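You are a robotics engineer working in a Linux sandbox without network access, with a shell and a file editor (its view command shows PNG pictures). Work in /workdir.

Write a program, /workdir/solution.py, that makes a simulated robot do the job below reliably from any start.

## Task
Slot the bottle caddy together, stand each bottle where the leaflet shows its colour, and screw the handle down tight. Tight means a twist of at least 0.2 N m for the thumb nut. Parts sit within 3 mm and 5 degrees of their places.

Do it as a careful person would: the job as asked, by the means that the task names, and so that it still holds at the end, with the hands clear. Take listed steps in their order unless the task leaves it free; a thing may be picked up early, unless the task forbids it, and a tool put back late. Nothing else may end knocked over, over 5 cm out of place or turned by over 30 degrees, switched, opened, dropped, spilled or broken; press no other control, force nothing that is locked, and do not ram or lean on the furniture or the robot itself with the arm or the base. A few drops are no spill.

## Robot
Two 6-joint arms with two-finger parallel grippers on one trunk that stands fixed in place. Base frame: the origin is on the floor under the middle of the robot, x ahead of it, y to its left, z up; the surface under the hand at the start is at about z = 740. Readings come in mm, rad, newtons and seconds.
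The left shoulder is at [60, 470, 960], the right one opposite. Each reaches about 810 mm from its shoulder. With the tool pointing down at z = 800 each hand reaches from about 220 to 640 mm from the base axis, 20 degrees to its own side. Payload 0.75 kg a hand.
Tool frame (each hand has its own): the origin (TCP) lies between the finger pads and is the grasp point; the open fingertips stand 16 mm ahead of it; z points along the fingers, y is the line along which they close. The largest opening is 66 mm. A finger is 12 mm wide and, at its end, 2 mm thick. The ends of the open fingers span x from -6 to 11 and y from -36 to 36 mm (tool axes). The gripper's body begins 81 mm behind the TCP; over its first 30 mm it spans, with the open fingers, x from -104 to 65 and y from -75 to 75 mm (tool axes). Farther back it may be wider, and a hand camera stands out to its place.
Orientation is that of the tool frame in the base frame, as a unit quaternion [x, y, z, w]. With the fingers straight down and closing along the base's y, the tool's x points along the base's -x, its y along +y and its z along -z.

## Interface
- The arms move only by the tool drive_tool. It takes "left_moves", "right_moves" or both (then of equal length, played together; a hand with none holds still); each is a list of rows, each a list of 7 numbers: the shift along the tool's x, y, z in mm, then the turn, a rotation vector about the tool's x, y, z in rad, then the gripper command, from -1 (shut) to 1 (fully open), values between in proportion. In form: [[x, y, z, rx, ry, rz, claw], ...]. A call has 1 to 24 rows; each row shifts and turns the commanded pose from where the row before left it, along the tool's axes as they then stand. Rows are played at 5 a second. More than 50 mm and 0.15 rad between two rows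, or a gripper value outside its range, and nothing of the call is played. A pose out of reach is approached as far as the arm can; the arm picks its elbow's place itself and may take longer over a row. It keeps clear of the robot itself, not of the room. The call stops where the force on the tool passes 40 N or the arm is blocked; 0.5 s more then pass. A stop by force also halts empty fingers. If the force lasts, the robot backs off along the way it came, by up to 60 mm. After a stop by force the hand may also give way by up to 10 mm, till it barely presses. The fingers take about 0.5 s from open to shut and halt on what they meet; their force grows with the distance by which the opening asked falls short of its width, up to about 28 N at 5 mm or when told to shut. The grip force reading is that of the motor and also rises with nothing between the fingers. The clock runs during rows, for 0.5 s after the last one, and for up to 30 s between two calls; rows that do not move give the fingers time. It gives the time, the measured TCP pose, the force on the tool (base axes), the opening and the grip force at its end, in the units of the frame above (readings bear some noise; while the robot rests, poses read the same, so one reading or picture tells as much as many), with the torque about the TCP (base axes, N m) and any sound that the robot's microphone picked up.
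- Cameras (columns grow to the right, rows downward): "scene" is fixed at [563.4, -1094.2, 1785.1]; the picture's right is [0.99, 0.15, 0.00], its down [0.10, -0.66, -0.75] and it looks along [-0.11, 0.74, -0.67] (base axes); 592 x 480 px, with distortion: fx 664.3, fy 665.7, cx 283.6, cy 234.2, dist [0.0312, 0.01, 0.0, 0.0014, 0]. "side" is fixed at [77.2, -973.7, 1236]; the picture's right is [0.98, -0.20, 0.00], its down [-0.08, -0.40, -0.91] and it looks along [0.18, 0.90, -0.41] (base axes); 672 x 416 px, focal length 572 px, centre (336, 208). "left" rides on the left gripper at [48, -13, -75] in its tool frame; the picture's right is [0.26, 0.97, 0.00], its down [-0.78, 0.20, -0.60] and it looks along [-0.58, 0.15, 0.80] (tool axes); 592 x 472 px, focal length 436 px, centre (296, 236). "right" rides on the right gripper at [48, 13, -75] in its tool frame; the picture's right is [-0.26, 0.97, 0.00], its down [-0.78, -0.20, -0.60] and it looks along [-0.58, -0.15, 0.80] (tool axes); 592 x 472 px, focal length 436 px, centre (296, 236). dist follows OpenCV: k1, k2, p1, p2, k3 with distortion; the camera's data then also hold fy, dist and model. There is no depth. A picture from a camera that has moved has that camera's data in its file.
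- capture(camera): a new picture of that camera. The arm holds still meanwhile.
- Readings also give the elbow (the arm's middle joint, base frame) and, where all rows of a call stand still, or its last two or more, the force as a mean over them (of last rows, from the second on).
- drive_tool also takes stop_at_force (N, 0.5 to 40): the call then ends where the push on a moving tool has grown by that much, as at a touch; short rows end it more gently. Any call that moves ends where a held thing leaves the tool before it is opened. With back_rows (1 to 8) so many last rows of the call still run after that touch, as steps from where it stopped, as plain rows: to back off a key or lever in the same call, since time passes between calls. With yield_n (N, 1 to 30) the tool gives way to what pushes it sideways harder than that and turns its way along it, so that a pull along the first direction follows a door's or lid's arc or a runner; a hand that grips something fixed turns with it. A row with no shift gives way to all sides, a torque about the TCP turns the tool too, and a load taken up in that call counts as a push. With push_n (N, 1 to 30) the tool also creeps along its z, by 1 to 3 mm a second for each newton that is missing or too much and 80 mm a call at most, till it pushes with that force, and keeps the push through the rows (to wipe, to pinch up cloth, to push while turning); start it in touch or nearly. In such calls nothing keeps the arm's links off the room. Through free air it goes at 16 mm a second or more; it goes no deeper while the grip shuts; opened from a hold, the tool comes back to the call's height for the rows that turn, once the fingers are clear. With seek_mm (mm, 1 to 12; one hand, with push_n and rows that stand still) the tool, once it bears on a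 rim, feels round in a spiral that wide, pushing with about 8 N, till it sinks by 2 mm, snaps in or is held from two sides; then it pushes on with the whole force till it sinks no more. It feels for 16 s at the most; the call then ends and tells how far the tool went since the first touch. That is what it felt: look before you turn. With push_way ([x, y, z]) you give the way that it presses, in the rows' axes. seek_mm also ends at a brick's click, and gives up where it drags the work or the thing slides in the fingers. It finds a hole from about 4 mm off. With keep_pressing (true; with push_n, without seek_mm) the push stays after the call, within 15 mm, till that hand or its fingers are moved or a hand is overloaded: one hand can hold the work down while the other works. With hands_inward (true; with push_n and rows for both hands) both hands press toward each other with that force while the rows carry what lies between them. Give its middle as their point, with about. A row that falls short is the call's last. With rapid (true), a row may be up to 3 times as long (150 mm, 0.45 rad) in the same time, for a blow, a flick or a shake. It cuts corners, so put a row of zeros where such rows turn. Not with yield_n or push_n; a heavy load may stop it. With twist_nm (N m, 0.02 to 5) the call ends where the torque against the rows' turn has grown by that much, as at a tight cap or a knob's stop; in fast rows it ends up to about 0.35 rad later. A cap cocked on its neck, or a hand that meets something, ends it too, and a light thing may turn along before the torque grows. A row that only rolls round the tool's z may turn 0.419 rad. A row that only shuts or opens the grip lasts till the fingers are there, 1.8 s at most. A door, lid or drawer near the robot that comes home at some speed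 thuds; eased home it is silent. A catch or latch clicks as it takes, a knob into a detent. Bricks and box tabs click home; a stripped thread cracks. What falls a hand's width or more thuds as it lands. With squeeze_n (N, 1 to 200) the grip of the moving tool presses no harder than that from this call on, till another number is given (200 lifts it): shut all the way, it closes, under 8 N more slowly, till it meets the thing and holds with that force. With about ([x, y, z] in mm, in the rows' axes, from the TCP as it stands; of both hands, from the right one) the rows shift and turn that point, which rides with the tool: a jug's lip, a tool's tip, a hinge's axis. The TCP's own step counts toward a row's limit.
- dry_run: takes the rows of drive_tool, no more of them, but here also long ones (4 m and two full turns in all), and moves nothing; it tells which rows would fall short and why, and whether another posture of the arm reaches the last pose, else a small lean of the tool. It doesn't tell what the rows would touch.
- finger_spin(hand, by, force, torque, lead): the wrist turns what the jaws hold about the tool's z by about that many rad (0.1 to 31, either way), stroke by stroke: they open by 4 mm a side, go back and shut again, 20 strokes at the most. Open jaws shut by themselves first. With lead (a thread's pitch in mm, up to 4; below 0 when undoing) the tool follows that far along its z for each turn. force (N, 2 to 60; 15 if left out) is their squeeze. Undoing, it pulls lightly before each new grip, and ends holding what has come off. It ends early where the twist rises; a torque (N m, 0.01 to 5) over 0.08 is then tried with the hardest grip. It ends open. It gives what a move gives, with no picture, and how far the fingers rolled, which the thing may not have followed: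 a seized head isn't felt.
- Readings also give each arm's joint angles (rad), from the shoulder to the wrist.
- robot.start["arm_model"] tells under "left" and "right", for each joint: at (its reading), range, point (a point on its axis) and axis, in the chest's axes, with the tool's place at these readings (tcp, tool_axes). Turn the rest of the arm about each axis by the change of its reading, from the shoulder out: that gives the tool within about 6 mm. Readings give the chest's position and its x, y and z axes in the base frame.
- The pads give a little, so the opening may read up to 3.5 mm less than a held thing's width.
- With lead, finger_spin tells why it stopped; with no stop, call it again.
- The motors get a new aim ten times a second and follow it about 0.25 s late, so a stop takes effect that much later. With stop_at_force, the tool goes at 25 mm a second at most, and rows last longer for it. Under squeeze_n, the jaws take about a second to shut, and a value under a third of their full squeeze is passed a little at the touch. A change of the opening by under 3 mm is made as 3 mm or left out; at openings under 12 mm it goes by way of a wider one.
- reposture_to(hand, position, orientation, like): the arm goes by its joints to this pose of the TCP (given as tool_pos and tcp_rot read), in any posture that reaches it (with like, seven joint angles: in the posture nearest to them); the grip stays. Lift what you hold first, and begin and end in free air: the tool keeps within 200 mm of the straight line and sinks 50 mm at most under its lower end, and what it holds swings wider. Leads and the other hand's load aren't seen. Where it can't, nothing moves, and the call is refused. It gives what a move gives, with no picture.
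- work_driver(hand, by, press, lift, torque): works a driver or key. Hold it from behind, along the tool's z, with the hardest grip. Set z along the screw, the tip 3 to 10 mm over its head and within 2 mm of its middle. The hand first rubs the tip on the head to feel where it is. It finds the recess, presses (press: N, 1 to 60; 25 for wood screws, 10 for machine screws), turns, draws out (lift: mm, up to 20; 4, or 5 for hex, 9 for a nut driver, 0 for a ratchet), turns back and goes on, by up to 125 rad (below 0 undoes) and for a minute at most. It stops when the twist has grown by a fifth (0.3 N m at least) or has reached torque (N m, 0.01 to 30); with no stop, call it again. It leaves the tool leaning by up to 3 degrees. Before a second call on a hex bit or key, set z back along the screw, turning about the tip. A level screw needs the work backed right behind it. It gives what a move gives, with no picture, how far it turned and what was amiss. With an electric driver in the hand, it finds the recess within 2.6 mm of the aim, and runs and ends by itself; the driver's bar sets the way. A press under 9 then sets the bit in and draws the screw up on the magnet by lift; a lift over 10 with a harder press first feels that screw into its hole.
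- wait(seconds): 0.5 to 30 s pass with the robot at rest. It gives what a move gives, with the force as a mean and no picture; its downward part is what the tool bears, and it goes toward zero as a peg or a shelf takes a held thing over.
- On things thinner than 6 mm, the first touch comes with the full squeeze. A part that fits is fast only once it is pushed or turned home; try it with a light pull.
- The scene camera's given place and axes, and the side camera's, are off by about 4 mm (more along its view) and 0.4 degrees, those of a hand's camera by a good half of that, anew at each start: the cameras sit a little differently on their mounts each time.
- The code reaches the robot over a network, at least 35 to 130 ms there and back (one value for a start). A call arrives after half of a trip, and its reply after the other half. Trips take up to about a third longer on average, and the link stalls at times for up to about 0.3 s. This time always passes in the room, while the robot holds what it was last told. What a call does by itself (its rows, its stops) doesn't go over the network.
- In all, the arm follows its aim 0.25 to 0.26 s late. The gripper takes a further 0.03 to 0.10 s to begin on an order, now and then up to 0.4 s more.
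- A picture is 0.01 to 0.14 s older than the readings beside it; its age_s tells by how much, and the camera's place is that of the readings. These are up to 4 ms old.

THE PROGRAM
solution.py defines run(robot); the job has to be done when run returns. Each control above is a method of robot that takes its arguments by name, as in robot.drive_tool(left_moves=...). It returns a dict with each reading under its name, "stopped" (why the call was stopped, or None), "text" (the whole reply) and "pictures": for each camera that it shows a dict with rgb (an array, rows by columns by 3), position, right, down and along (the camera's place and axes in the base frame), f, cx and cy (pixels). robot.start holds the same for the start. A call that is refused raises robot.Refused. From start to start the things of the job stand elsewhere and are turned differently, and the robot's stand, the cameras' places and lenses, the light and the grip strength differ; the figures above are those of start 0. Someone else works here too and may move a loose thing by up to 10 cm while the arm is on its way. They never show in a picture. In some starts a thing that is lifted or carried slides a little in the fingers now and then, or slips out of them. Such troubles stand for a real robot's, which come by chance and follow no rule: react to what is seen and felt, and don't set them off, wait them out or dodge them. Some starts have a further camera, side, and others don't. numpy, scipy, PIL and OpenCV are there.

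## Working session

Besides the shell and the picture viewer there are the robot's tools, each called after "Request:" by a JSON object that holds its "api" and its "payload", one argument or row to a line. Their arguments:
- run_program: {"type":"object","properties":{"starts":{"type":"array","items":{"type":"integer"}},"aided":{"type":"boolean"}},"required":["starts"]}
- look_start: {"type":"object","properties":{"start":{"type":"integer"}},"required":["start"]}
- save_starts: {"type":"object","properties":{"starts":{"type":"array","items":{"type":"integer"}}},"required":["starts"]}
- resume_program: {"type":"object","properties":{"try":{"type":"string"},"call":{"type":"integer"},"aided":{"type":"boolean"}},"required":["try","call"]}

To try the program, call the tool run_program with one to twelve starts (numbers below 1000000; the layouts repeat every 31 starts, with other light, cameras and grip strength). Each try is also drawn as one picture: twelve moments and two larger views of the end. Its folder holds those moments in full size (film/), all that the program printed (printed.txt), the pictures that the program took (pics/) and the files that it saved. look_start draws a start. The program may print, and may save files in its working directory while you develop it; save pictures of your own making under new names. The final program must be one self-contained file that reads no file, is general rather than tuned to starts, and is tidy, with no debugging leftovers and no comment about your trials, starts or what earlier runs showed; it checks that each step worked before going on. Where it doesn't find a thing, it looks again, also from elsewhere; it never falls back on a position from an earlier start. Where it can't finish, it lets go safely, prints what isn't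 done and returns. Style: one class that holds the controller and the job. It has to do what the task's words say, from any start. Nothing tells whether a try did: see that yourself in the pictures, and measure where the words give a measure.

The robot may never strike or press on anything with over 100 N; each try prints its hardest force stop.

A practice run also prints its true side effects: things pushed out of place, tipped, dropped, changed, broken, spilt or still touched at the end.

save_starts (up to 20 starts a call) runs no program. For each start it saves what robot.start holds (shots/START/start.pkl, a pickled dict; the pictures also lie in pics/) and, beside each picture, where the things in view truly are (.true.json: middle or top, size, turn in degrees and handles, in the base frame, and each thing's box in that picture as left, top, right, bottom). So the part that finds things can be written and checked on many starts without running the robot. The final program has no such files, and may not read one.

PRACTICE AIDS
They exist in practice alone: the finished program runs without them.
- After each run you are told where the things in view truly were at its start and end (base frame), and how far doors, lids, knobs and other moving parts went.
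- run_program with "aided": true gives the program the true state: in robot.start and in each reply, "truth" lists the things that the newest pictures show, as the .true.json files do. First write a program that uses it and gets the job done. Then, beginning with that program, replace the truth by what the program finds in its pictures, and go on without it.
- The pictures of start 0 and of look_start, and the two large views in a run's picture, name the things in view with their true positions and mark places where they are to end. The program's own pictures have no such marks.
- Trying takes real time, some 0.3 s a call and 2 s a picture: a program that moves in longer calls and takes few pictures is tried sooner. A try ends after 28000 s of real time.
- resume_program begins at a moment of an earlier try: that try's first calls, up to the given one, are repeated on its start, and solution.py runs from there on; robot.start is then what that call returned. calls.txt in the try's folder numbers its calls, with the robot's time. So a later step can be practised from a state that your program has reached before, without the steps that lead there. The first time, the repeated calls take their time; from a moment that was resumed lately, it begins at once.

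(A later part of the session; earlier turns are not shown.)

```bash
cd /workdir && cat src/e_looking.py src/f_motion.py
```

```text
    # ------------------------------------------------------------ looking

    def blank_view(self, hand, q):
        picture = self.robot.start["pictures"][hand]
        view = SimpleNamespace(hand=hand, q=q, size=picture["rgb"].shape[:2], focal=picture["f"],
                               centre=np.array([picture["cx"], picture["cy"]]) - 0.5, width=self.width(hand))
        view.mask = finger_mask(view, self.arms[hand].eye, view.width)
        view.parts = self.parts(OTHER[hand])
        return view

    def snap(self, hand):
        arm = self.arms[hand]
        picture = self.robot.capture(camera=hand)["pictures"][hand]
        view = self.blank_view(hand, inverse(shoulder(hand), self.camera_reading(picture) @ inv(arm.mount)))
        develop(view, picture["rgb"])
        tint(view, arm.cast)
        return view

    def camera(self, view):
        return self.tool(view.hand, view.q) @ self.arms[view.hand].eye

    def scenery(self, view, but=()):
        """All that may hide something in a view: shapes, their poses and a margin for each."""
        return ([(shape, at, 3.0) for shape, at in view.parts] + [(shape_of("room"), np.eye(4), 0.0)]
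                + [(thing.shape, self.where(thing), 0.0) for thing in self.known() if thing not in but])

    def compare(self, view, thing, extra=0.0, shape=None):
        """Matches a thing where the filter expects it, give or take extra, and leaves its estimate as it is."""
        self.drift_to(view.hand, view.q)
        if thing.parent == OTHER[view.hand]:
            self.drift_to(thing.parent, self.joints(thing.parent))
        at, sway, camera = self.where(thing), self.sway(thing), self.sway(view.hand, view.q)
        if thing.parent == view.hand:
            at, sway = self.tool(view.hand, view.q) @ thing.local, camera.copy()
            sway[:, thing.slot:thing.slot + 6] = adjoint(at)
        slot, back = self.arms[view.hand].slot, inv(self.camera(view))
        camera[:, slot + 12:slot + 18] = adjoint(self.camera(view))
        gain = inv(adjoint(at)) @ (sway - camera)
        but = [other for other in self.things if other is thing or (shape and other.parent is thing)]
        blockers = [(other, back @ place, margin) for other, place, margin in self.scenery(view, but)]
        result = match(view, shape or thing.shape, back @ at, gain @ self.covariance @ gain.T + extra, blockers, self.rng)
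        if result:
            result.gain, result.extra = gain, extra
            if thing.kind in BOTTLES and thing.parent in HANDS:
                result.noise += swing(0.05 if thing.parent == view.hand else 0.005)
        return result

    def see_fingers(self, view):
        """Finds how the camera really sits on the hand from the edges of both fingers."""
        arm = self.arms[view.hand]
        points = np.vstack([finger_shape(side).marks + [0, side * view.width / 2, 0] for side in (-1, 1)])
        ways = np.vstack([finger_shape(side).mark_ways for side in (-1, 1)])

        def sampler(at):
            inside = (np.abs(project(view, carry(at, points)) - view.centre) < view.centre - 6).all(1)
            return points[inside], unit(np.cross(ways, points - inv(at)[:3, 3]))[inside]
        gain = np.zeros((6, len(self.covariance)))
        gain[:, arm.slot + 12:arm.slot + 18] = -adjoint(arm.eye)
        result = match(view, finger_shape(1), inv(arm.eye), gain @ self.covariance @ gain.T, [], self.rng, sampler)
        if result and result.fit > 0.55:
            result.gain, result.noise = gain, np.diag(np.square([0.6, 0.2, 0.4, 0.003, 0.003, 0.003]))
            self.absorb(result)
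            view.mask = finger_mask(view, arm.eye, view.width)

    def play(self, thing):
        """The covariance by which a thing may shift unseen."""
        if thing.parent in HANDS:
            gain = adjoint(inv(thing.local))
            return gain @ GRIPPED @ gain.T
        return SLOTTED if thing.parent and thing.kind not in ROUND else upright(thing.kind, 3, 0.03)

    def study(self, view, thing):
        """Updates the filter with a thing's match in a view, and tells whether it was seen."""
        best, least = self.compare(view, thing), 0.42
        if best is None:
            return False
        for scale in (1, 3):
            if best.count > 40 and best.fit < (0.75 if thing.parent in HANDS else 0.55):
                wider = self.compare(view, thing, scale ** 2 * self.play(thing))
                if wider and wider.count > 40 and wider.merit > best.merit + 0.15 * best.fit + 0.02 * scale:
                    best, least = wider, 0.46 + 0.02 * scale
        if best.fit < least or best.colour < 0.3:
            thing.misses += best.count > 40
            return False
        self.loosen(thing, best.extra)
        thing.misses = 0
        for _ in range(4):
            self.absorb(best)
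            best = norm(best.step * IN_MM) > 2.5 and self.compare(view, thing)
            if not best or best.fit < 0.42:
                break
        return True

    def look(self, hand):
        """Takes a picture, learns from all that it shows, and gives the things that were seen."""
        view = self.snap(hand)
        things = sorted(self.known(*HANDLING, "stand"), key=lambda thing: (thing.parent != hand, -thing.shape.radius))
        view.seen = [thing for thing in things if self.study(view, thing)]
        return view

    def vacancies(self, thing):
        """The free places in the stand and the caddy into which a thing may have dropped."""
        kinds = BOTTLES if thing.kind in BOTTLES else [thing.kind]
        return [seat for seat in (thing.home, *self.seats) if seat and seat.parent and seat.kind in kinds
                and not any(self.at_seat(other, seat) for other in self.known(*kinds))]

    def find(self, thing, views):
        """Searches some views for a thing that stands anywhere on the table, or in a place that fits it."""
        riders = [(other.shape, other.local) for other in self.things if other.parent is thing is self.stand]
        shape = joined([*riders, (thing.shape, np.eye(4))]) if riders else None
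        along = thing.local[:3, 0] if thing is self.frame and self.seats else np.zeros(3)
        thing.lost, options, matches = True, [], []
        for view in views if thing.kind not in BOARDS else ():
            camera = self.camera(view)
            rest = unclaimed(view, camera, self.scenery(view))
            options += [(score, view, at) for score, at in guesses(rest, camera, shape or thing.shape, self.rng)]
        spread, others = upright(thing.kind, min(20, 0.2 * thing.shape.radius), 0.15), self.obstacles()
        options = [(view, None, at @ pose(yaw=np.pi * (at[:3, 0] @ along < 0)), spread)
                   for _, view, at in sorted(options, key=lambda option: -option[0])[:12]]
        options += [(view, seat.parent, seat.local, 4 * SLOTTED) for seat in self.vacancies(thing) for view in views]
        for view, parent, at, spread in options:
            self.anchor(thing, parent, at, spread)
            result = self.compare(view, thing, shape=shape)
            if (result and result.fit > 0.45 and result.colour > 0.45 and result.count > 0.25 * len(thing.shape.points)
                    and (parent or clearance([(thing.shape, at @ step_pose(result.step))], others, 0) > -6)):
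                matches.append((result.merit + 0.05 * np.log(result.count), result, view, (parent, at, spread)))
        for _, result, first, place in sorted(matches, key=lambda found: -found[0])[:3]:
            self.anchor(thing, *place)
            self.absorb(result)
            if sum(self.vote(view, thing, shape) for view in (first, *views)) > 0:
                return True
        thing.parent, thing.lost = None, True
        return False

    def vote(self, view, thing, shape):
        """1 if a view shows a newly found thing, which it then places better; -1 if it should and doesn't."""
        result = self.compare(view, thing, shape=shape)
        if not result or result.count < max(40, 0.15 * len(thing.shape.points)):
            return 0
        if result.fit < 0.42 or result.colour < 0.3:
            return -1
        self.absorb(result)
        return 1

    def read_leaflet(self, views):
        for view in views:
            found = self.leaflet.lost and leaflet_dots(view, self.camera(view))
            if found:
                self.anchor(self.leaflet, None, found[0], 0)
                self.cells = found[1]

    def interpret(self, views):
        """Checks what is known against the views of a survey, and searches them for what is not."""
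        for kind in ("frame", "leaflet", "stand", *BOARDS, *reversed(BOTTLES), "handle", "nut"):
            if kind == "leaflet":
                self.read_leaflet(views)
                continue
            for thing in self.known(kind):
                thing.misses = 0
                if not any([self.study(view, thing) for view in views]) and thing.misses and thing.parent is None:
                    thing.lost = True
            for thing in self.things:
                if thing.kind == kind and thing.lost:
                    self.find(thing, views)

    def survey(self, first=False):
        """Looks over the whole table with both hands, and again from other places while something is missing.

        Later surveys look from somewhat different places, and do without a part till its turn comes.
        """
        views = []
        for outlooks in OUTLOOKS:
            for hand in sorted(HANDS, key=lambda hand: -self.tool(hand)[0, 3]):
                self.rest(OTHER[hand])
                for x, y, z, yaw, lean in outlooks if first else self.rng.normal(outlooks, (25, 25, 0, 12, 3)):
                    if self.try_travel(hand, pose(x, SIDE[hand] * y, z) @ pointing(SIDE[hand] * yaw * DEG, lean * DEG)):
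                        self.set_claw(hand, OPENING)
                        views.append(self.snap(hand))
                if self.table is None:
                    self.calibrate(hand, [view for view in views if view.hand == hand])
            self.interpret(views)
            if len(self.known()) == len(self.things):
                break
        missing = [thing.kind for thing in (self.things if first else (self.frame, self.leaflet)) if thing.lost]
        if missing:
            raise RuntimeError("can't find the " + ", the ".join(missing))
        if self.table is None:
            self.table = self.table_outline(views)

    def calibrate(self, hand, views):
        if not views:
            raise RuntimeError(f"the {hand} hand gets no view of the table")
        arm = self.arms[hand]
        arm.cast = table_cast(views).astype(np.float32)
        for view in views:
            tint(view, arm.cast)
            self.see_fingers(view)

    def table_outline(self, views):
        """The half planes of the table: each side lies a little short of where the grey round the things ends."""
        points = np.array(list(product(range(100, 1000, 10), range(-900, 1000, 10), [TABLE])))
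        votes = np.zeros(len(points))
        for view in views:
            back, cast = inv(self.camera(view)), self.arms[view.hand].cast
            grey = norm(cv2.blur(view.chroma.astype(np.float32), (7, 7)) - cast, axis=2) < 0.045
            free = in_sight(view, points, back, [(shape, back @ at, 20) for shape, at, _ in self.scenery(view)])
            votes += free * np.where(lookup(grey, project(view, carry(back, points))), 1, -1)
        feet = np.vstack([carry(self.where(thing), thing.shape.corners[thing.shape.corners[:, 2] < 12])
                          for thing in self.known()])

        def side(facing, angles):
            along = pose(yaw=facing)[:3, 1]
            near, options = np.abs(points @ along - (feet @ along).mean()) < 0.6 * np.ptp(feet @ along), []
            for outward in (pose(yaw=facing + angle * DEG)[:3, 0] for angle in angles):
                least = (feet @ outward).max()
                strips = ((points[near] @ outward - least) / 5).clip(0).astype(int)
                scores = np.cumsum(np.bincount(strips, np.interp(votes[near], (-1, 0, 1), (-3, -0.2, 1))))
                options.append((scores.max(), [*outward[:2], -least - max(0, 5 * scores.argmax() - 10)]))
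            return max(options)[1]
        front = side(np.pi, range(-25, 26))
        return np.array([front, *(side(np.arctan2(front[1], front[0]) + k * np.pi / 2, [0]) for k in (1, 2, 3))])

    # ------------------------------------------------------------ moving

    def drive(self, hand, aims, turn=0.147, **options):
        """Plays commanded poses as rows, and tells whether all of them were played."""
        arm, rows = self.arms[hand], []
        for aim in aims:
            step = step_between(arm.aim, aim)
            for left in range(int(max(norm(step[:3]) / 49, norm(step[3:]) / turn)) + 1, 0, -1):
                step = step_between(arm.aim, aim) / left
                step = np.r_[step[:3].round(1), step[3:].round(4)]
                arm.aim = arm.aim @ step_pose(step)
                rows.append([*step.tolist(), arm.claw])
        for first in range(0, len(rows), 24):
            self.reading = self.robot.drive_tool(**{f"{hand}_moves": rows[first:first + 24]}, **options)
            if self.reading["stopped"] or "out of reach" in self.reading["text"]:
                self.synchronise(hand)
                self.check_load(hand)
                return False
        return True

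    def load(self, hand):
        return HANDLING[self.arms[hand].held.kind].weight if self.arms[hand].held else 0.0

    def synchronise(self, hand):
        """Makes the commanded pose known where it is in doubt, by sending the arm to where it is."""
        arm, q = self.arms[hand], self.joints(hand)
        aim = forward(shoulder(hand), q - arm.lag + lead(q, 0, load=self.load(hand)))
        arm.aim, arm.goal, arm.way, arm.synced = forward(shoulder(hand), q), q, np.zeros(6), False
        with suppress(self.robot.Refused):
            self.reading = self.robot.reposture_to(
                hand=hand, position=aim[:3, 3].tolist(), orientation=Rotation.from_matrix(aim[:3, :3]).as_quat().tolist(),
                like=list(self.reading[f"{hand}_joint angles"]))
            arm.aim, arm.synced = aim, True

    def follow(self, hand, path, push=None, **options):
        """Leads an arm along true joint angles, allowing for sag and friction, and tells whether it got there.

        With push, the force that the tool is to exert, the move is taken to be in contact.
        """
        arm, aims = self.arms[hand], []
        arm.came_from = self.joints(hand)
        for q in path:
            q = q - self.error(hand, q)
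            arm.way, arm.goal = np.clip(arm.way + (q - arm.goal) / 0.003, -1, 1), q
            ahead = lead(q, arm.way, np.zeros(3) if push is None else push, self.load(hand))
            aims.append(forward(shoulder(hand), q + ahead + arm.way * arm.stick - arm.lag))
        done = self.drive(hand, aims + aims[-1:], **options)
        if done and push is None:
            if arm.held and (forward(arm.root, path[-1]) - self.tool(hand))[2, 3] > 15:
                self.synchronise(hand)
                return False
            self.trim(hand)
        return done

    def trim(self, hand):
        """Learns the sag and the friction of the joints that were being pulled along when an arm came to rest."""
        arm, q = self.arms[hand], self.joints(hand)
        pulled = (np.abs(arm.way) > 0.9) & (((q - arm.came_from) * arm.way > 0.003) | ((arm.goal - q) * arm.way > 0))
        change = (q - arm.goal) * pulled * (0.45 if np.abs(q - arm.came_from).max() < 0.4 else 0.2)
        arm.lag = np.clip(arm.lag + 0.6 * change, -0.04, 0.04)
        arm.stick = np.clip(arm.stick - 0.4 * change * arm.way, -0.008, 0.012)
        arm.goal = q

    def move(self, hand, targets, step=15.0, push=None, **options):
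        """Takes the tool along straight lines to a pose or through several, by about step in each row."""
        arm = self.arms[hand]
        poses = [self.tool(hand, arm.goal), *np.reshape(targets, (-1, 4, 4))]
        marks = np.cumsum([0, *(stride(*pair) + 1e-6 for pair in zip(poses, poses[1:]))])
        parts = np.interp(eased(marks[-1] / step) * marks[-1], marks, range(len(poses))).clip(0, len(poses) - 1.000001)
        path = [blend(*poses[int(part):int(part) + 2], part % 1) for part in parts]
        return self.follow(hand, [inverse(arm.root, tool) for tool in path], push, **options)

    def roll(self, hand, angle, step=0.4, **options):
        """Turns the last joint alone to an angle, by about step in each row, and tells whether it got there."""
        arm = self.arms[hand]
        aims = [arm.aim @ pose(yaw=part * (angle - arm.goal[5])) for part in eased(abs(angle - arm.goal[5]) / step)]
        arm.goal = np.r_[arm.goal[:5], angle]
        return self.drive(hand, aims, 0.41, **options)

    def set_claw(self, hand, width):
        arm, claw = self.arms[hand], 2 * width / OPENING - 1
        if arm.claw != claw:
            arm.claw = claw
            self.drive(hand, [arm.aim] * 2)

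    def obstacles(self, but=()):
        return [(shape_of("room"), np.eye(4), -5)] + [(thing.shape, self.where(thing), 0) for thing in self.known()
                                                      if thing.parent not in HANDS and thing not in but]

    def laden(self, hand, q, width=None):
        """The parts of an arm beyond the elbow at true joint angles, with its load, or empty at some width."""
        arm = self.arms[hand]
        parts = arm_parts(hand, arm.root, q, width or self.width(hand))[1:]
        return [*parts, (arm.held.shape, parts[-1][1] @ arm.held.local)] if arm.held and not width else parts

    def room(self, hand, q, obstacles, enough, width=None):
        """The clearance, up to enough, of a laden arm. The robot keeps clear of its body by the angles that it reads."""
        as_read = arm_parts(hand, shoulder(hand), q - self.arms[hand].offset, width or self.width(hand))[1:]
        return clearance(self.laden(hand, q, width), obstacles, clearance(as_read, [(shape_of("room"), np.eye(4), 0)], enough))

    def waypoints(self, hand, start, goal):
        """Postures above the direct way and nearer to the shoulder, through which a route may lead."""
        arm, nodes = self.arms[hand], []
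        for part in (0, 0.33, 0.67, 1):
            tool = forward(arm.root, start + part * (goal - start))
            if arm.held and arm.held.kind in BOTTLES:
                tool[:3, :3] = (pose(yaw=heading(tool @ arm.held.local)) @ inv(arm.held.local))[:3, :3]
            inward = unit((arm.root - tool)[:2, 3])
            for rise, back in product((0, 45, 100, 170, 260), (0, 40, 100, 190)):
                nodes.append(inverse(arm.root, pose(*back * inward, rise) @ tool))
        return [q for q in nodes if slack(q) > 0.03]

    def route(self, hand, goal, berth):
        """Postures between which straight moves of the joints lead to the goal, clear of all things.

        Away from its ends the route keeps the given berth, and it never dips much below them.
        """
        arm = self.arms[hand]
        start = self.true_joints(hand, arm.goal)
        lowest = min(carry(at, shape.corners)[:, 2].min() for q in (start, goal) for shape, at in self.laden(hand, q))
        obstacles = [(shape_of("table"), np.eye(4), np.clip(lowest - TABLE - 60, 0, 230)), *self.obstacles(),
                     *((shape, at, 18) for shape, at in self.parts(OTHER[hand]))]
        ends = [(forward(arm.root, q)[:3, 3], self.room(hand, q, obstacles, 30)) for q in (start, goal)]
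        bottle = arm.held and arm.held.kind in BOTTLES
        slant = bottle and max(tilt(forward(arm.root, q) @ arm.held.local) for q in (start, goal)) + 12 * DEG
        far = max(arm.reach, *(outreach(arm.root, forward(arm.root, q)) for q in (start, goal))) + 5

        def clear(q):
            tool = forward(arm.root, q)
            if bottle and (tilt(tool @ arm.held.local) > slant or outreach(arm.root, tool) > far):
                return False
            need = min(berth, *(gap - 3 + (berth / 70) ** 2 * norm(tool[:3, 3] - place) for place, gap in ends))
            return self.room(hand, q, obstacles, need) >= need

        def passable(first, second):
            count = int(self.span(hand, first, second) / 14) + 2
            return all(clear(first + (second - first) * k / count) for k in self.rng.permutation(count - 1) + 1)
        if ends[1][1] < 0 or slack(goal) < -0.05:
            return None
        if passable(start, goal):
            return [start, goal]
        nodes = [start, goal, *filter(clear, self.waypoints(hand, start, goal))]
        costs = np.array([[norm((first - second) * [5, 5, 4, 2, 2, 1]) + 1 for first in nodes] for second in nodes])
        checked = set()
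        while len(checked) < 400:
            before, path = dijkstra(costs, indices=1, return_predecessors=True)[1], [0]
            while path[-1] not in (1, -9999):
                path.append(before[path[-1]])
            if path[-1] != 1:
                break
            for edge in set(zip(path, path[1:])) - checked:
                checked.add(edge)
                if not passable(nodes[edge[0]], nodes[edge[1]]):
                    costs[edge] = costs[edge[::-1]] = np.inf
                    break
            else:
                return [nodes[index] for index in path]
        return None

    def span(self, hand, first, second):
        """About how far the hand goes between two postures, its turn included."""
        tools = [forward(self.arms[hand].root, first + part * (second - first)) for part in (0, 0.5, 1)]
        return stride(*tools[:2]) + stride(*tools[1:])

    def try_travel(self, hand, target):
        """Takes the tool to a pose through free air, and tells whether there is a way."""
        arm = self.arms[hand]
        if not arm.synced:
            self.synchronise(hand)
        goal = inverse(arm.root, target)
        path = self.route(hand, goal, 22) or self.route(hand, goal, 10) or []
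        for first, second in zip(path, path[1:]):
            arm.way_out = None
            parts = eased(self.span(hand, first, second) / (18 if self.load(hand) > 1 else 28 if arm.held else 42))
            if not self.follow(hand, [first + part * (second - first) for part in parts]):
                raise RuntimeError(f"the {hand} arm was stopped on its way")
        return bool(path)

    def travel(self, hand, target):
        if not self.try_travel(hand, target):
            raise RuntimeError(f"the {hand} arm finds no clear way")

    def rest(self, hand):
        target = pose(250, 450 * SIDE[hand], 1100) @ pointing(0)
        if norm(step_between(self.tool(hand), target) * IN_MM) > 40:
            self.try_travel(hand, target)

    def vantages(self, hand, sights, beside=(), distances=(240, 320, 400), leans=(-20, 0, 20, 40)):
        """Tool poses from which a camera learns most about things at given poses, the best first."""
        arm, view, options = self.arms[hand], self.blank_view(hand, None), []
        view.parts += beside
        obstacles = [(shape_of("table"), np.eye(4), 20), *self.obstacles(), *((shape, at, 18) for shape, at in view.parts)]
        sights = [(thing.shape, at, self.scenery(view, [thing])) for thing, at in sights]
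        target = carry(sights[0][1], sights[0][0].middle)
        for yaw, lean, away in product(range(0, 360, 15), leans, distances):
            tool = pointing(yaw * DEG, lean * DEG)
            eye = tool @ arm.eye
            tool[:3, 3] = target - away * (eye[:3, 2] - 0.15 * eye[:3, 1]) - eye[:3, 3]
            q, back = inverse(arm.root, tool), inv(tool @ arm.eye)
            if slack(q) > 0.15 and self.room(hand, q, obstacles, 30) >= 30:
                doubt = 0.1 * awkwardness(q)
                for shape, at, scenery in sights:
                    blockers = [(other, back @ place, margin) for other, place, margin in scenery]
                    gain = in_picture(view, *edge_samples(view, shape, back @ at, blockers), back @ at)[2] / IN_MM
                    doubt += np.trace(inv(0.03 * gain.T @ gain + np.eye(6) / 9))
                options.append((doubt, tool))
        return [tool for _, tool in sorted(options, key=lambda option: option[0])]

    def face(self, hand, sights, **options):
        """Takes a free hand to where it sees some things well, and tells whether there is such a place."""
        self.set_claw(hand, OPENING)
        return any(self.try_travel(hand, tool) for tool in self.vantages(hand, sights, **options)[:4])
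```

```bash
cd /workdir && cat src/g_choosing.py; cat dev/lg.sh dev/brief.sh; cat runs/033_start128/printed.txt | head -40
```

```text
    # ------------------------------------------------------------ choosing grips and places

    def make_seats(self):
        """The places in the caddy, in the leaflet's order."""
        cells = [pose(x, y, FLOOR) for y in (CELL / 2, -CELL / 2) for x in (-CELL, 0, CELL)]
        places = {"middle": [pose(z=FLOOR)], "side": [pose(0, side * CELL, FLOOR) for side in (-1, 1)],
                  "cross": [pose(side * CELL / 2, 0, FLOOR, np.pi / 2) for side in (-1, 1)],
                  **{kind: [cell for cell, shown in zip(cells, self.cells) if shown == paint]
                     for kind, paint in BOTTLES.items()},
                  "handle": [pose(z=WALL_TOP)],
                  "nut": [pose(end * STUD_X, 0, THREAD_TOP) for end in (-1, 1)]}
        seats, parts = [], [(self.frame.shape, np.eye(4), 0)]
        for kind in places:
            for local in places[kind]:
                how, others = HANDLING[kind], parts + [(shape_of(kind), at, 0) for at in places[kind] if at is not local]
                seat = seat_for(kind, self.frame, local, how.entry, how.stops)
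                seat.costs = np.where(grips(kind).rough[:, None], np.inf, seat.costs + crampedness(kind, local, others))
                seats.append(seat)
            parts += [(shape_of(kind), at, 0) for at in places[kind]]
        return seats

    def loose(self, *kinds):
        return [thing for thing in self.known(*kinds) if all(seat.thing is not thing for seat in self.seats)]

    def at_seat(self, thing, seat):
        return (np.abs(self.where(thing) - self.where(seat))[:3, 3] < (15, 15, 60)).all()

    def nearer(self, thing):
        return min(HANDS, key=lambda hand: outreach(self.arms[hand].root, self.where(thing)))

    def ease(self, kind, places, seat=None):
        """The least cost, for each hand and grip, of taking a thing from some poses or of seating it there."""
        rise, costs = (seat.entry, seat.costs) if seat else (HANDLING[kind].lift, 0)
        return np.stack([(efforts(self.arms[hand], kind, places, rise, seat is not None) + costs).min(2)
                         for hand in HANDS], 1)

    def stance(self, hand, kind, tool, leaving, free, obstacles, limit):
        """What it costs, up to limit, to be at a tool pose, at one with the fingers free, and at some with the thing."""
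        how, root = HANDLING[kind], self.arms[hand].root
        stages = [(tool, how.opening), (free, how.opening), *((at, how.width) for at in leaving)]
        postures = [inverse(root, at) for at, _ in stages]
        wrists = np.array([tool, stages[-1][0]]) @ [0, 0, -HAND, 1]
        cost, gap = strain(root, wrists[:, :3]).sum() + max(map(awkwardness, postures)), 25
        cost += sum(4 for side, snag in self.snags if side == hand and stride(snag, tool) < 100)
        for q, (_, width) in zip(postures, stages):
            if cost + tightness(gap) < limit:
                gap = self.room(hand, q, obstacles, gap, width)
        return cost + tightness(gap)

    def ways(self, hand, thing, grip, seat, limit, since=None, spare=0.0):
        """The costs, under limit, and turns in which to take a thing or to put it in a seat, the best first.

        Those are left out that cost more than spare over the best; rolling the wrist from the pose since costs too.
        """
        at, arm, kind = self.where(seat or thing), self.arms[hand], thing.kind
        ways, turns, obstacles, held = [], grips(kind).turns, self.obstacles([thing]), squared(kind, grip)
        tools = at @ turns @ (held if seat else grip)
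        extras = np.full(len(tools), overload(arm, kind, at, seat is not None))
        if not seat and not thing.parent and extras[0]:
            extras += tightness(clearance([(shape_of(kind), place) for place in lifting(arm, thing, at)[1:]], obstacles, 25))
        if since is not None:
            extras += [0.15 * (inverse(arm.root, tool)[5] - inverse(arm.root, since)[5]) ** 2 for tool in tools]
        bounds = extras + strain(arm.root, (tools @ [0, 0, -HAND, 1])[:, :3])
        for index in np.argsort(bounds):
            if bounds[index] < limit:
                tool = tools[index]
                if seat:
                    leaving, free = [raised(tool, seat.entry / 2), raised(tool, seat.entry)], raised(tool, RETREAT)
                else:
                    leaving, free = lifting(arm, thing, tool), tool @ pose(z=-HANDLING[kind].back)
                cost = extras[index] + self.stance(hand, kind, tool, leaving, free, obstacles, limit - extras[index])
                if cost < limit and not seat and held is not grip:
                    cost += (10 - clearance([(shape_of(kind), tool @ inv(held))], obstacles, 10)) / 4
                if cost < limit:
                    ways.append((cost, turns[index]))
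                    limit = min(limit, cost - 0.1 + spare)
        return sorted(ways, key=lambda way: way[0])

    def taking(self, thing):
        """What it costs to take a thing from among the others, for each hand and grip."""
        return np.array([[min((cost for cost, _ in self.ways(hand, thing, grip, None, 25)), default=np.inf)
                          for grip in grips(thing.kind).tools] for hand in HANDS])

    def choose(self, things, seat, limit=45.0):
        """The best thing, hand and grip for a seat, or None."""
        kind, best, options = seat.kind, None, []
        costs, there = grips(kind).costs, self.ease(kind, self.where(seat), seat)[0]
        for thing in things:
            bounds = there + self.ease(kind, self.where(thing))[0]
            options += [(bound, thing, *index) for index, bound in np.ndenumerate(bounds)]
        for bound, thing, side, index in sorted(options, key=lambda option: option[0]):
            hand, grip = HANDS[side], grips(kind).tools[index]
            for taking, turn in self.ways(hand, thing, grip, None, limit - there[side, index])[:1] if bound < limit else ():
                since = self.where(thing) @ turn @ grip
                for setting, _ in self.ways(hand, thing, grip, seat, limit - costs[index] - taking, since)[:1]:
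                    limit = costs[index] + taking + setting
                    best = SimpleNamespace(thing=thing, hand=hand, grip=turn @ grip, cost=limit)
        return best

    def overhang(self, points):
        """How far points lie outside the area that is surely table."""
        return (points[..., :2] @ self.table[:, :2].T + self.table[:, 2]).max(-1)

    def spots(self, thing, keep_out):
        """Free places on the table for a thing, and what their crowding and distance cost."""
        at = self.where(thing)
        places = (np.arange(220, 720, 20)[:, None] + 1j * np.arange(-600, 600, 20)).reshape(-1, 1)
        places = level_poses(places, np.exp(1j * np.arange(0, 1 if thing.shape.round else 180, 20) * DEG))
        feet = np.c_[thing.shape.corners, np.ones(len(thing.shape.corners))] @ places.swapaxes(1, 2)
        places = places[self.overhang(feet).max(1) < -25]
        gaps = np.min([ground_gaps(thing.shape, places, shape, other) - allowance
                       for shape, other, allowance in self.obstacles([thing]) + keep_out], 0).clip(0, 80)
        costs = ((80 - gaps) / 25) ** 2 + norm(places[:, :3, 3] - at[:3, 3], axis=1) / 250
        places, costs = list(places[gaps > 15]), list(costs[gaps > 15])
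        if thing.kind == "nut" and not self.open_seats("handle"):
            places += [self.where(self.frame) @ pose(x, 0, HANDLE_TOP) for x in range(-70, 71, 35)]
            costs += [6.0] * 5
        return np.array(places), np.array(costs)

    def choose_spot(self, thing, seats, keep_out=()):
        """The plan and the free place to which to take a thing, so that it goes on well to one of some seats."""
        kind, (places, costs), taking = thing.kind, self.spots(thing, list(keep_out)), self.taking(thing)
        best, least = (None, None), np.inf
        if len(places):
            seating = np.min([self.ease(kind, self.site @ seat.local, seat) for seat in seats], 0)
            bounds = (costs + (self.ease(kind, places, spot_for(kind, None, None)) + taking).min((1, 2))
                      + (self.ease(kind, places) + seating).min((1, 2)).clip(0, 50))
            for _ in range(25):
                index = bounds.argmin()
                if bounds[index] >= least - 4:
                    break
                spot = spot_for(kind, None, places[index])
                plan = self.choose([thing], spot)
                cost = costs[index] + plan.cost + min((self.taking(spot) + seating).min(), 50) if plan else np.inf
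                if cost < least:
                    best, least = (plan, spot), cost
                bounds[norm(places[:, :3, 3] - spot.local[:3, 3], axis=1) < 30] += 100
        return best

    def workplace_costs(self, frames, kinds):
        """What it would cost to fill the open seats of some kinds with the frame at each of some poses."""
        total = np.zeros(len(frames))
        for kind in filter(self.loose, kinds):
            things = self.loose(kind)
            seats = self.open_seats(kind)[:len(things)]
            there = np.array([np.vstack([self.ease(kind, batch @ seat.local, seat) for batch in np.array_split(frames, 10)])
                              for seat in seats])
            there += 3 * (there - 15).clip(0)
            here = self.ease(kind, [self.where(thing) for thing in things])
            if kind not in ROUND:
                here = np.minimum(here + 25, [self.taking(thing) for thing in things])
            if kind in BOARDS:
                here[:, HANDS.index(OTHER[self.nearer(self.stand)])] = np.inf
            here -= here.min((1, 2), keepdims=True)
            costs = (there + here[:, None, None]).min((3, 4))
            if kind not in BOARDS:
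                regripped = 6 + (there.min(3) + here.min(2)[:, None, None]).min(3)
                costs = np.minimum(np.minimum(costs, regripped), HANDLING[kind].relay + there.min((2, 3)))
            total += np.min([costs[order, range(len(seats))].sum(0)
                             for order in permutations(range(len(things)), len(seats))], 0)
        return total

    def berth_gaps(self, thing, frames):
        return ground_gaps(self.frame.shape, frames, thing.shape, self.where(thing))

    def terrain(self):
        """Charts of what it costs to pass a place with the frame, to clear it for work, and to hold a wall there."""
        frames = level_poses(PLACES, WAYS)
        feet = np.c_[box(-100, 100, -65, 65, 0, 0)[:4], np.ones(4)]
        brink, fixed, clutter, clearing = self.overhang(feet @ frames.swapaxes(1, 2)).max(1).clip(0), 1, 0, 0
        for thing in self.loose("stand", "leaflet", *BOARDS):
            fixed = np.minimum(fixed, self.berth_gaps(thing, frames) / (50 if thing is self.leaflet else 25))
        for thing in self.loose(*ROUND, "handle"):
            gaps, effort = self.berth_gaps(thing, frames), (self.taking(thing) + grips(thing.kind).costs).min()
            cost = min(effort / 2, 21) + (2 if thing.kind == "nut" else 4)
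            clutter += cost * ((35 - gaps) / 20).clip(0, 1)
            clearing += cost * ((ELBOW_ROOM + 10 - gaps) / 20).clip(0, 1) * (thing.kind in BOTTLES)
        hazards = brink + (4 - 4 * fixed) ** 2
        clearing += hazards + ((325 - frames[:, 0, 3]).clip(0) / 8) ** 2 + (frames[:, 1, 3] / 70) ** 2
        hazards = np.pad((hazards + clutter).reshape(PLACES.shape)[1:-1, 1:-1], ((1, 1), (1, 1), (0, 0)), constant_values=100)
        holds = [(self.ease("frame", frames @ wall(end)) + grips("frame").costs / 2).min(2).T for end in (1, -1)]
        return SimpleNamespace(hazards=hazards, clearing=clearing.reshape(PLACES.shape),
                               holds=np.concatenate(np.reshape(holds, (2, 2, *PLACES.shape)), 3))

    def stage_charts(self, terrain):
        """For each stage that is still to do, the charts of doing it where the frame is, and of dragging it first."""
        charts, chart, free = [], 0, terrain.hazards < 80
        for kinds in reversed(STAGES):
            if self.open_seats(*kinds):
                work = np.full(PLACES.shape, np.inf)
                work[free] = self.workplace_costs(level_poses(PLACES[free], WAYS[free]), kinds)
                staying = 1.5 * work.clip(0, 150) + terrain.clearing + chart
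                chart = prospects(terrain, staying)
                charts.insert(0, (staying, chart))
        return charts

    def choose_drag(self, end, path, but):
        """The best hand and grip, in the frame's own axes, for a drag, or None."""
        best, limit, obstacles = None, 25.0, self.obstacles([self.frame, *but])
        for hand, turn, index in product(HANDS, grips("frame").turns, np.argsort(grips("frame").costs)):
            grip, cost = wall(end) @ turn @ grips("frame").tools[index], grips("frame").costs[index]
            for at in path[::4]:
                free = at @ grip @ pose(z=-HANDLING["frame"].back)
                cost += self.stance(hand, "frame", at @ grip, [], free, obstacles, 2 * (limit - cost)) / 2
            if cost < limit:
                best, limit = (hand, grip), cost
        return best
# lg.sh run [from-call [lines]]
awk -v f=${2:-0} '{n=substr($1,2)+0} n>=f' /workdir/runs/$1*/log.txt | sed 's/ \+/ /g; s/drive_ //; s/\[ /[/g' | cut -c1-${W:-230} | head -${3:-200}
W=150 bash /workdir/dev/lg.sh $1 ${2:-0} 9000 | grep -v "look#" | grep -v "\] [lr] .* w [0-9.]* $" | grep -v -- "-> True" | awk '/misfit/{printf "%s ", $0; next} {print ""; print}' | sed 's/\[[0-9]*\] misfit [a-z]* //g; s/ tilt /t/g' | grep -v '^$' | cut -c1-700 | head -${3:-300}
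Trouble: the side is not in its place
Trouble: the side is not in its place
Trouble: the side is not in its place
Trouble: the side is not in its place
Trouble: the side is not in its place
Not in place: side, cross, cross, cider, cider, bitter, bitter, ginger, ginger, handle, nut, nut.
bottles  twists []
calls 538 looks 170 cpu 142
```

```bash
cd /workdir && cat src/d_filter.py
```

```text
# ---------------------------------------------------------------- grips and reach

def handling(width, opening, weight, pinch, depth, shifts, leans, lift, entry, stops, relay=np.inf, back=55):
    """How a kind of thing is handled.

    The fingers come from back along their axis, and meet it at the height pinch, depth ahead of the TCP.
    It leaves its place by lift, and comes to its seat from entry above. Each stop on the way down has a
    height and the error that is allowed there: sideways, but in height at the last.
    To pass it from hand to hand by way of the table costs relay.
    """
    return SimpleNamespace(**locals())


HANDLING = {
    "middle": handling(6, 18, 0.5, 45, 5, (0, -15, 15, -55, 55), (10, 20, 25, 30), 75, 190, {162: 3, 143: 3, 73: 2, 53: 4, 0: 2.5}),
    "side": handling(6, 18, 0.5, 45, 5, (0, -15, 15, -55, 55, -75, 75), (10, 20, 28, 34, 40), 75, 120,
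                     {96: 3, 76: 2, 53: 4, 0: 2.5}),
    "cross": handling(6, 18, 0.5, 45, 5, (-42, -34, -26, 26, 34, 42), (15, 23, 30, 38), 75, 85,
                      {70: 2, 50: 2.5, 20: 4, 0: 2.5}),
    **{kind: handling(29, 48, 3.7, 141, 0, (0,), (15, 25, 33, 45), 35, 155, {72: 3.5, 35: 4, 7: 1.6, 0: 2.5}, 15)
       for kind in BOTTLES},
    "handle": handling(24, 60, 0.5, 7.5, 11, (0, -25, 25, -50, 50), (10, 20, 30, 40), 35, 45, {29: 1.5, 14: 4, 0: 2.5}, 60),
    "nut": handling(26, 48, 0.4, 9.5, 9.5, (0,), (15, 30, 45), 35, 30, {7: 0.8, 0: 1.3}, 6),
    "frame": handling(12, 44, 0, 125, 0, (0,), (10, 20, 30, 40), 0, 0, {}, back=105),
}
STAGES = (("middle", "side"), ("cross",), (*BOTTLES, "handle", "nut"))
RETREAT, ELBOW_ROOM = 35, 60
# The thread's pitch, and the last joint's angle at either end of a stroke.
PITCH, STROKE = 1.0, 2.7
# Twists as read, the wrist's own friction included: of a nut that is down, of a tight one, and the one to aim at.
SNUG, TIGHT, FIRM = 0.14, 0.24, 0.32


def squared(kind, grip):
    """A grip after the pads have turned a thing that they met askew."""
    skew = 0 if kind in ROUND else wrap(np.arctan2(-grip[0, 1], grip[1, 1]), np.pi)
    return pose(grip[0, 3], 0, grip[2, 3], -skew) @ pose_of(grip[:3, :3], 0) if abs(skew) > 0.1 else grip


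@cache
def grips(kind):
    """Tool poses in a thing's frame, as taken and as held, their costs, and the turns that leave the thing as it is.

    Rough grips reach farther but only serve to move a thing on the table.
    """
    how, tools, chosen = HANDLING[kind], [], []
    angles = list(product(how.shifts, np.r_[0, how.leans, np.negative(how.leans)], [0]))
    if kind == "handle":
        angles += product((0, -35, 35, -70, 70), (-50, -40, -28, 28, 40, 50), (-45, -34, -23, -12, 12, 23, 34, 45))
    for shift, lean, skew in angles:
        tool = (pose(shift, 0, how.pinch) @ pointing(skew * DEG, lean * DEG)
                @ pose(-4.5 * abs(np.sin(lean * DEG)), 0, -how.depth))
        tool = raised(tool, max(0, 2.5 - carry(tool, finger_shape(1).corners)[:, 2].min()))
        if carry(tool, arm_shapes("left")[3].corners)[:, 2].min() > 8:
            tools, chosen = [*tools, tool], [*chosen, (shift, lean, skew)]
    limits = {"nut": (0, 0, 0), "handle": (50, 40, 45)}.get(kind, (np.inf, 40, 0))
    return SimpleNamespace(
        tools=np.array(tools), held=np.array([squared(kind, tool) for tool in tools]),
        costs=np.square(np.divide(chosen, (40, 22, 16))).sum(1), rough=(np.abs(chosen) > limits).any(1),
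        turns=np.array([pose(yaw=yaw * DEG) for yaw in range(0, 360, 15 if kind in ROUND else 180)]))


def strain(root, wrists):
    """What the stretch of an arm costs with its wrist at some places."""
    stretch = norm(wrists - root[:3, 3], axis=-1)
    return ((stretch - 540).clip(0) / 30) ** 2 + 3 * (stretch - 594).clip(0)


def overload(arm, kind, places, setting):
    """What it costs to take a bottle from some poses beyond where the arm can raise it, or to set it down there."""
    excess = (outreach(arm.root, places) - arm.reach).clip(0) * (kind in BOTTLES)
    return (excess / 12) ** 2 if setting else excess / 30


def efforts(arm, kind, places, rise, setting):
    """The strain of holding a thing at each of some poses and higher by rise, with each grip and in each turn."""
    tools, places = grips(kind).held if setting else grips(kind).tools, np.reshape(places, (-1, 4, 4))
    wrists = np.einsum("nij,gtj->ngti", places[:, :3], grips(kind).turns @ tools[:, None] @ [0, 0, -HAND, 1], optimize=True)
    return (strain(arm.root, wrists) + strain(arm.root, wrists + rise * UP)
            + overload(arm, kind, places, setting)[:, None, None])


def lifting(arm, thing, tool):
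    """The tool poses by which a thing leaves its place; a far bottle is first drawn in, just above the table."""
    how, excess = HANDLING[thing.kind], outreach(arm.root, tool) - arm.reach
    lift = how.entry if thing.parent and thing.parent.kind == "frame" else how.lift
    if thing.kind not in BOTTLES or thing.parent or excess < 10:
        return [raised(tool, lift / 2), raised(tool, lift)]
    inward = excess * unit((arm.root - tool)[:2, 3])
    return [*(pose(*part * inward, 14) @ tool for part in (0.1, 0.4, 0.7, 1)), pose(*inward, lift) @ tool]


def awkwardness(q):
    """What a posture costs for being near the joints' limits."""
    room = np.minimum(q - JOINT_LOW, JOINT_HIGH - q)
    return np.inf if room.min() < 0.01 else (((0.35 - np.delete(room, 2)).clip(0) / 0.15) ** 2).sum() + 0.05 * q[3:] @ q[3:]


def tightness(gap):
    return (max(25 - gap, 0) / 9) ** 2 if gap > 3 else np.inf


def crampedness(kind, at, obstacles):
    """What each grip and turn costs for the room that the open hand has with a thing at a pose."""
    hand = [(finger_shape(side), pose(y=side * HANDLING[kind].opening / 2)) for side in (-1, 1)]
    hand += [(arm_shapes("left")[3], np.eye(4)), (arm_shapes("left")[2], pose(z=-HAND, yaw=np.pi / 4))]
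    return np.array([[tightness(clearance([(shape, at @ turn @ grip @ local) for shape, local in hand], obstacles, 25))
                      for turn in grips(kind).turns] for grip in grips(kind).held])


def seat_for(kind, parent, local, entry, stops):
    """A place to put a thing, with the cost of each grip there."""
    return SimpleNamespace(kind=kind, parent=parent, local=local, entry=entry, stops=list(stops.items()),
                           costs=grips(kind).costs[:, None], thing=None)


def spot_for(kind, parent, local):
    """A place outside the caddy to put a thing."""
    return seat_for(kind, parent, local, HANDLING[kind].lift, {24: 1.5, 6: 4, 0: 3} if kind in BOARDS else {12: 8, 0: 8})


# ---------------------------------------------------------------- dragging the frame

# Places and headings on the table are complex numbers here. A chart has a value for each frame of this lattice.
SPACING, TURNING = 20, 10 * DEG
PLACES, WAYS = np.broadcast_arrays((np.arange(270, 660, SPACING)[:, None] + 1j * np.arange(-240, 320, SPACING))[..., None],
                                   np.exp(1j * np.arange(0, np.pi, TURNING)))
PULLS = np.outer((15, 30, 50, 75, 105, 140, 180), np.exp(1j * np.arange(0, 360, 15) * DEG)).ravel()


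def level_poses(places, ways):
    places, ways = (np.ravel(each) for each in np.broadcast_arrays(places, ways))
    poses = np.tile(pose(z=TABLE), (len(places), 1, 1))
    poses[:, :2, 3], poses[:, :2, 0] = np.c_[places.real, places.imag], np.c_[ways.real, ways.imag]
    poses[:, :2, 1] = np.c_[-ways.imag, ways.real]
    return poses


def level(at):
    return complex(*at[:2, 3]), np.exp(1j * heading(at))


def ground_gaps(shape, places, other, at):
    """The signed distance, seen from above, from a shape at each of some places to another one at a pose."""
    points = carry(at, other.feelers[::4])
    local = (points[points[:, 2] < TABLE + 200, :2] - places[:, None, :2, 3]) @ places[:, :2, :2]
    if shape.round:
        return norm(local, axis=2).min(1) - shape.high[0]
    beyond = np.abs(local) - shape.high[:2]
    return (norm(beyond.clip(0), axis=2) + beyond.max(2).clip(None, 0)).min(1)


def wall(end):
    return pose(end * STUD_X, yaw=np.pi / 2)


def dragged(places, ways, pulls):
    """Where frames get to when the wall that they head for is pulled along; the far feet trail."""
    turned = pulls / np.abs(pulls) * np.exp(2j * np.arctan(np.tan(np.angle(ways / pulls) / 2) * np.exp(-np.abs(pulls) / 240)))
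    return places + STUD_X * (ways - turned) + pulls, turned


def charted(chart, places, ways):
    """A chart's values between its frames; it repeats in heading."""
    places = (np.atleast_1d(places) - PLACES.flat[0]) / SPACING
    index = np.broadcast_arrays(places.real.clip(0, chart.shape[0] - 1), places.imag.clip(0, chart.shape[1] - 1),
                                np.angle(ways) / TURNING)
    return map_coordinates(chart, index, order=1, mode="grid-wrap")


def pull_costs(terrain, places, ways):
    """What each pull costs, from charts of the hazards and of each hand's effort to hold the wall."""
    stages = [(places, ways), *(dragged(places, ways, PULLS * part) for part in (1 / 3, 2 / 3, 1))]
    hazards = [charted(terrain.hazards, *stage) for stage in stages]
    effort = np.min([charted(chart, *stages[0]) + charted(chart, *stages[-1]) for chart in terrain.holds], 0) / 2
    return 4 + np.abs(PULLS) / 100 + effort + (np.max(hazards[1:], 0) - hazards[0]).clip(0)


def prospects(terrain, staying):
    """The chart of the least cost of dragging the frame on and then staying, from that of staying."""
    usable = (np.min(terrain.holds, 0) < 40) & (np.tile(terrain.hazards, 2) < 80)
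    places, ways = np.tile(PLACES, 2)[usable][:, None], np.dstack([WAYS, -WAYS])[usable][:, None]
    batches = list(zip(np.array_split(places, 10), np.array_split(ways, 10)))
    costs, chart, going = [pull_costs(terrain, *batch) for batch in batches], staying, np.full(usable.shape, np.inf)
    for _ in range(5):
        going[usable] = np.hstack([(cost + charted(chart, *dragged(*batch, PULLS))).min(1) for cost, batch in zip(costs, batches)])
        chart = np.min([staying, *np.dsplit(going, 2)], 0)
    return chart


def drag_plans(terrain, staying, chart, at, gain=2.0):
    """Series of drags from a pose that gain enough over staying, the best first; a drag is an end and a path."""
    beam, plans, enough = [(0.0, at, [])], [], charted(staying, *level(at))[0] - gain
    for _ in range(5):
        starts = [(spent, level(frame)[0], end * level(frame)[1], end, drags) for spent, frame, drags in beam for end in (-1, 1)]
        spent, places, ways = (np.array([start[k] for start in starts])[:, None] for k in range(3))
        costs, reached = spent + pull_costs(terrain, places, ways), dragged(places, ways, PULLS)

        def best(totals):
            for index, pull in zip(*np.unravel_index(np.argsort(totals, None)[:30], totals.shape)):
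                _, place, way, end, drags = starts[index]
                place, way = dragged(place, way, PULLS[pull] * np.linspace(1e-6, 1, 13))
                yield totals[index, pull], costs[index, pull], [*drags, (end, level_poses(place, end * way))]
        plans += [plan for plan in best(costs + charted(staying, *reached)) if plan[0] < enough]
        beam = [(cost, drags[-1][1][-1], drags) for _, cost, drags in best(costs + charted(chart, *reached))]
    return [drags for _, _, drags in sorted(plans, key=lambda plan: plan[0])]


# ---------------------------------------------------------------- the controller

# Where the left hand looks from (x, y, z, heading and lean in degrees), in rounds; the right one mirrors it.
OUTLOOKS = (((230, 500, 1110, 0, -5), (230, 330, 1120, 0, -5), (270, 200, 1100, -35, 0), (200, 120, 1060, 0, -10),
             (430, 230, 1060, -150, -5), (450, 380, 1080, -55, 0), (420, 380, 1060, 0, 20)),
            ((400, 520, 1080, -25, 15), (380, 250, 1080, 10, 15), (350, 150, 1060, -20, 15), (330, 130, 1060, -70, -5),
             (480, 300, 1070, 170, -15), (520, 480, 1070, -120, -10), (330, 450, 1080, -90, -10)))

# The spreads of an arm's errors: joint offsets, joint drift, the camera's place on the hand, the shoulder's place.
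ARM_SPREAD = np.array([[0.02, 0.02, 0.025, 0.045, 0.04, 0.045], [0.0014, 0.0016, 0.002, 0.002, 0.0022, 0.002],
                       [2.0, 2.0, 3.5, 0.005, 0.005, 0.005], [3.5, 3.5, 2.5, 0.004, 0.005, 0]])
IN_MM = np.array([1, 1, 1, 100, 100, 100])
SLOTTED = np.diag(np.square([1.5, 0.6, 0.8, 0.012, 0.006, 0.005]))
GRIPPED = np.diag(np.square([2.0, 0.25, 2.0, 0.008, 0.04, 0.008]))


def upright(kind, shift, turn):
    """The covariance of a thing that stands on its base."""
    return np.diag(np.square([shift, shift, 0.3, 0.002, 0.002, 0 if kind in ROUND else turn]))


def swing(angle):
    """The covariance of a bottle that swings about its cap."""
    gain = adjoint(pose(z=HANDLING["cider"].pinch))[:, 3:5]
    return angle ** 2 * gain @ gain.T


class Caddy:
    """Holds the estimate of the scene, the arm control and the job."""

    def __init__(self, robot):
        self.robot, self.reading = robot, robot.start
        self.rng = np.random.default_rng(1)
        self.covariance = np.diag(np.tile(ARM_SPREAD.ravel(), 2) ** 2)
        self.arms, self.things = {}, []
        for index, hand in enumerate(HANDS):
            q = self.joints(hand)
            mount = inv(forward(shoulder(hand), q)) @ self.camera_reading(robot.start["pictures"][hand])
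            self.arms[hand] = SimpleNamespace(
                slot=ARM_SPREAD.size * index, offset=np.zeros(6), drift=np.zeros(6), drift_at=q, eye=mount,
                root=shoulder(hand), mount=mount, cast=np.zeros(2, np.float32), aim=None, synced=False, came_from=q,
                goal=q, lag=np.zeros(6), stick=np.zeros(6), way=np.zeros(6), claw=1.0, held=None, reach=600,
                way_out=None)
        self.frame, self.stand, self.leaflet = (self.add(kind) for kind in ("frame", "stand", "leaflet"))
        for place, kind in enumerate(("side", "side", "middle", "cross", "cross"), -2):
            self.anchor(self.add(kind), self.stand, pose(0, place * STAND_PITCH, STAND_FLOOR), SLOTTED)
        for kind in ("handle", *BOTTLES, *BOTTLES, "nut", "nut"):
            self.add(kind)
        self.cells = self.table = self.site = self.venture = None
        self.seats, self.snags = [], []

    # ------------------------------------------------------------ readings and the filter

    def joints(self, hand):
        """The arm's joint angles as read, from both the joints' and the tool's reading."""
        tool = pose_of(Rotation.from_quat(self.reading[f"{hand}_tcp_rot"]).as_matrix(), self.reading[f"{hand}_tool_pos"])
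        q = np.delete(self.reading[f"{hand}_joint angles"], 2) * JOINT_SIGNS[hand]
        weights = np.array([1, 1, 1, 200, 200, 200])
        gain = weights[:, None] * (inv(adjoint(tool)) @ joint_twists(shoulder(hand), q))
        return q + np.linalg.solve(gain.T @ gain + 300 ** 2 * np.eye(6),
                                   gain.T @ (weights * step_between(forward(shoulder(hand), q), tool)))

    def width(self, hand):
        return self.reading[f"{hand}_width"]

    @staticmethod
    def camera_reading(picture):
        axes = np.array([picture["right"], picture["down"], picture["along"]]).T
        return pose_of(Rotation.from_matrix(axes).as_matrix(), picture["position"])

    def kinship(self, hand, q):
        return np.exp(-norm((q - self.arms[hand].drift_at) * [1, 1, 1, 0.7, 0.7, 0.3]) / 0.8)

    def error(self, hand, q):
        """True less read joint angles: a lasting offset, and a drift that holds only near the last look."""
        arm = self.arms[hand]
        return arm.offset + arm.drift * self.kinship(hand, q)

    def true_joints(self, hand, q=None):
        q = self.joints(hand) if q is None else q
        return q + self.error(hand, q)

    def tool(self, hand, q=None):
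        return forward(self.arms[hand].root, self.true_joints(hand, q))

    def parts(self, hand):
        return arm_parts(hand, self.arms[hand].root, self.true_joints(hand), self.width(hand))

    def where(self, thing):
        if thing.parent is None:
            return thing.local
        return (self.tool(thing.parent) if thing.parent in HANDS else self.where(thing.parent)) @ thing.local

    def known(self, *kinds):
        """The things, of these kinds or of all, whose places are known."""
        return [thing for thing in self.things if (thing.kind in kinds or not kinds)
                and not thing.lost and not getattr(thing.parent, "lost", False)]

    def sway(self, thing, q=None):
        """How the state's errors move a thing, or a hand at the reading q: a twist for each."""
        if thing in HANDS:
            arm, gain = self.arms[thing], np.zeros((6, len(self.covariance)))
            gain[:, arm.slot:arm.slot + 12] = np.tile(joint_twists(arm.root, self.true_joints(thing, q)), 2)
            gain[:, arm.slot + 18:arm.slot + 24] = adjoint(arm.root)
            return gain
        gain = np.zeros((6, len(self.covariance))) if thing.parent is None else self.sway(thing.parent)
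        gain[:, thing.slot:thing.slot + 6] = adjoint(self.where(thing))
        return gain

    def drift_to(self, hand, q):
        arm, keep = self.arms[hand], self.kinship(hand, q)
        part = slice(arm.slot + 6, arm.slot + 12)
        self.covariance[part] *= keep
        self.covariance[:, part] *= keep
        self.covariance[part, part] += np.diag((1 - keep ** 2) * ARM_SPREAD[1] ** 2)
        arm.drift, arm.drift_at = arm.drift * keep, q

    def add(self, kind):
        thing = SimpleNamespace(slot=len(self.covariance), kind=kind, shape=shape_of(kind), parent=None, local=None,
                                lost=True, misses=0, home=None)
        self.covariance = np.pad(self.covariance, (0, 6))
        self.things.append(thing)
        return thing

    def anchor(self, thing, parent, local, spread):
        """Sets what a thing rests on or is held by, its pose there, and how unsure that is."""
        thing.parent, thing.local, thing.lost, thing.misses = parent, local, False, 0
        part = slice(thing.slot, thing.slot + 6)
        self.covariance[part] = self.covariance[:, part] = 0
        self.loosen(thing, spread)

    def loosen(self, thing, spread):
        part = slice(thing.slot, thing.slot + 6)
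        self.covariance[part, part] += spread

    def absorb(self, result):
        """Updates the filter with a match; a long step counts for less, as it is only nearly linear."""
        soften = inv(np.eye(6) + result.information @ result.noise * max(1, norm(result.step * IN_MM) / 2.5) ** 3)
        information, evidence = soften @ result.information, soften @ result.evidence
        reach = self.covariance @ result.gain.T
        kalman = reach @ inv(np.eye(6) + information @ result.gain @ reach)
        change = kalman @ evidence
        self.covariance -= kalman @ information @ reach.T
        self.covariance = (self.covariance + self.covariance.T) / 2
        for arm in self.arms.values():
            offset, drift, eye, root = change[arm.slot:arm.slot + ARM_SPREAD.size].reshape(-1, 6)
            arm.offset, arm.drift = arm.offset + offset, arm.drift + drift
            arm.eye, arm.root = arm.eye @ step_pose(eye), arm.root @ step_pose(root)
        for thing in self.things:
            if thing.local is not None:
                thing.local = thing.local @ step_pose(change[thing.slot:thing.slot + 6])
```

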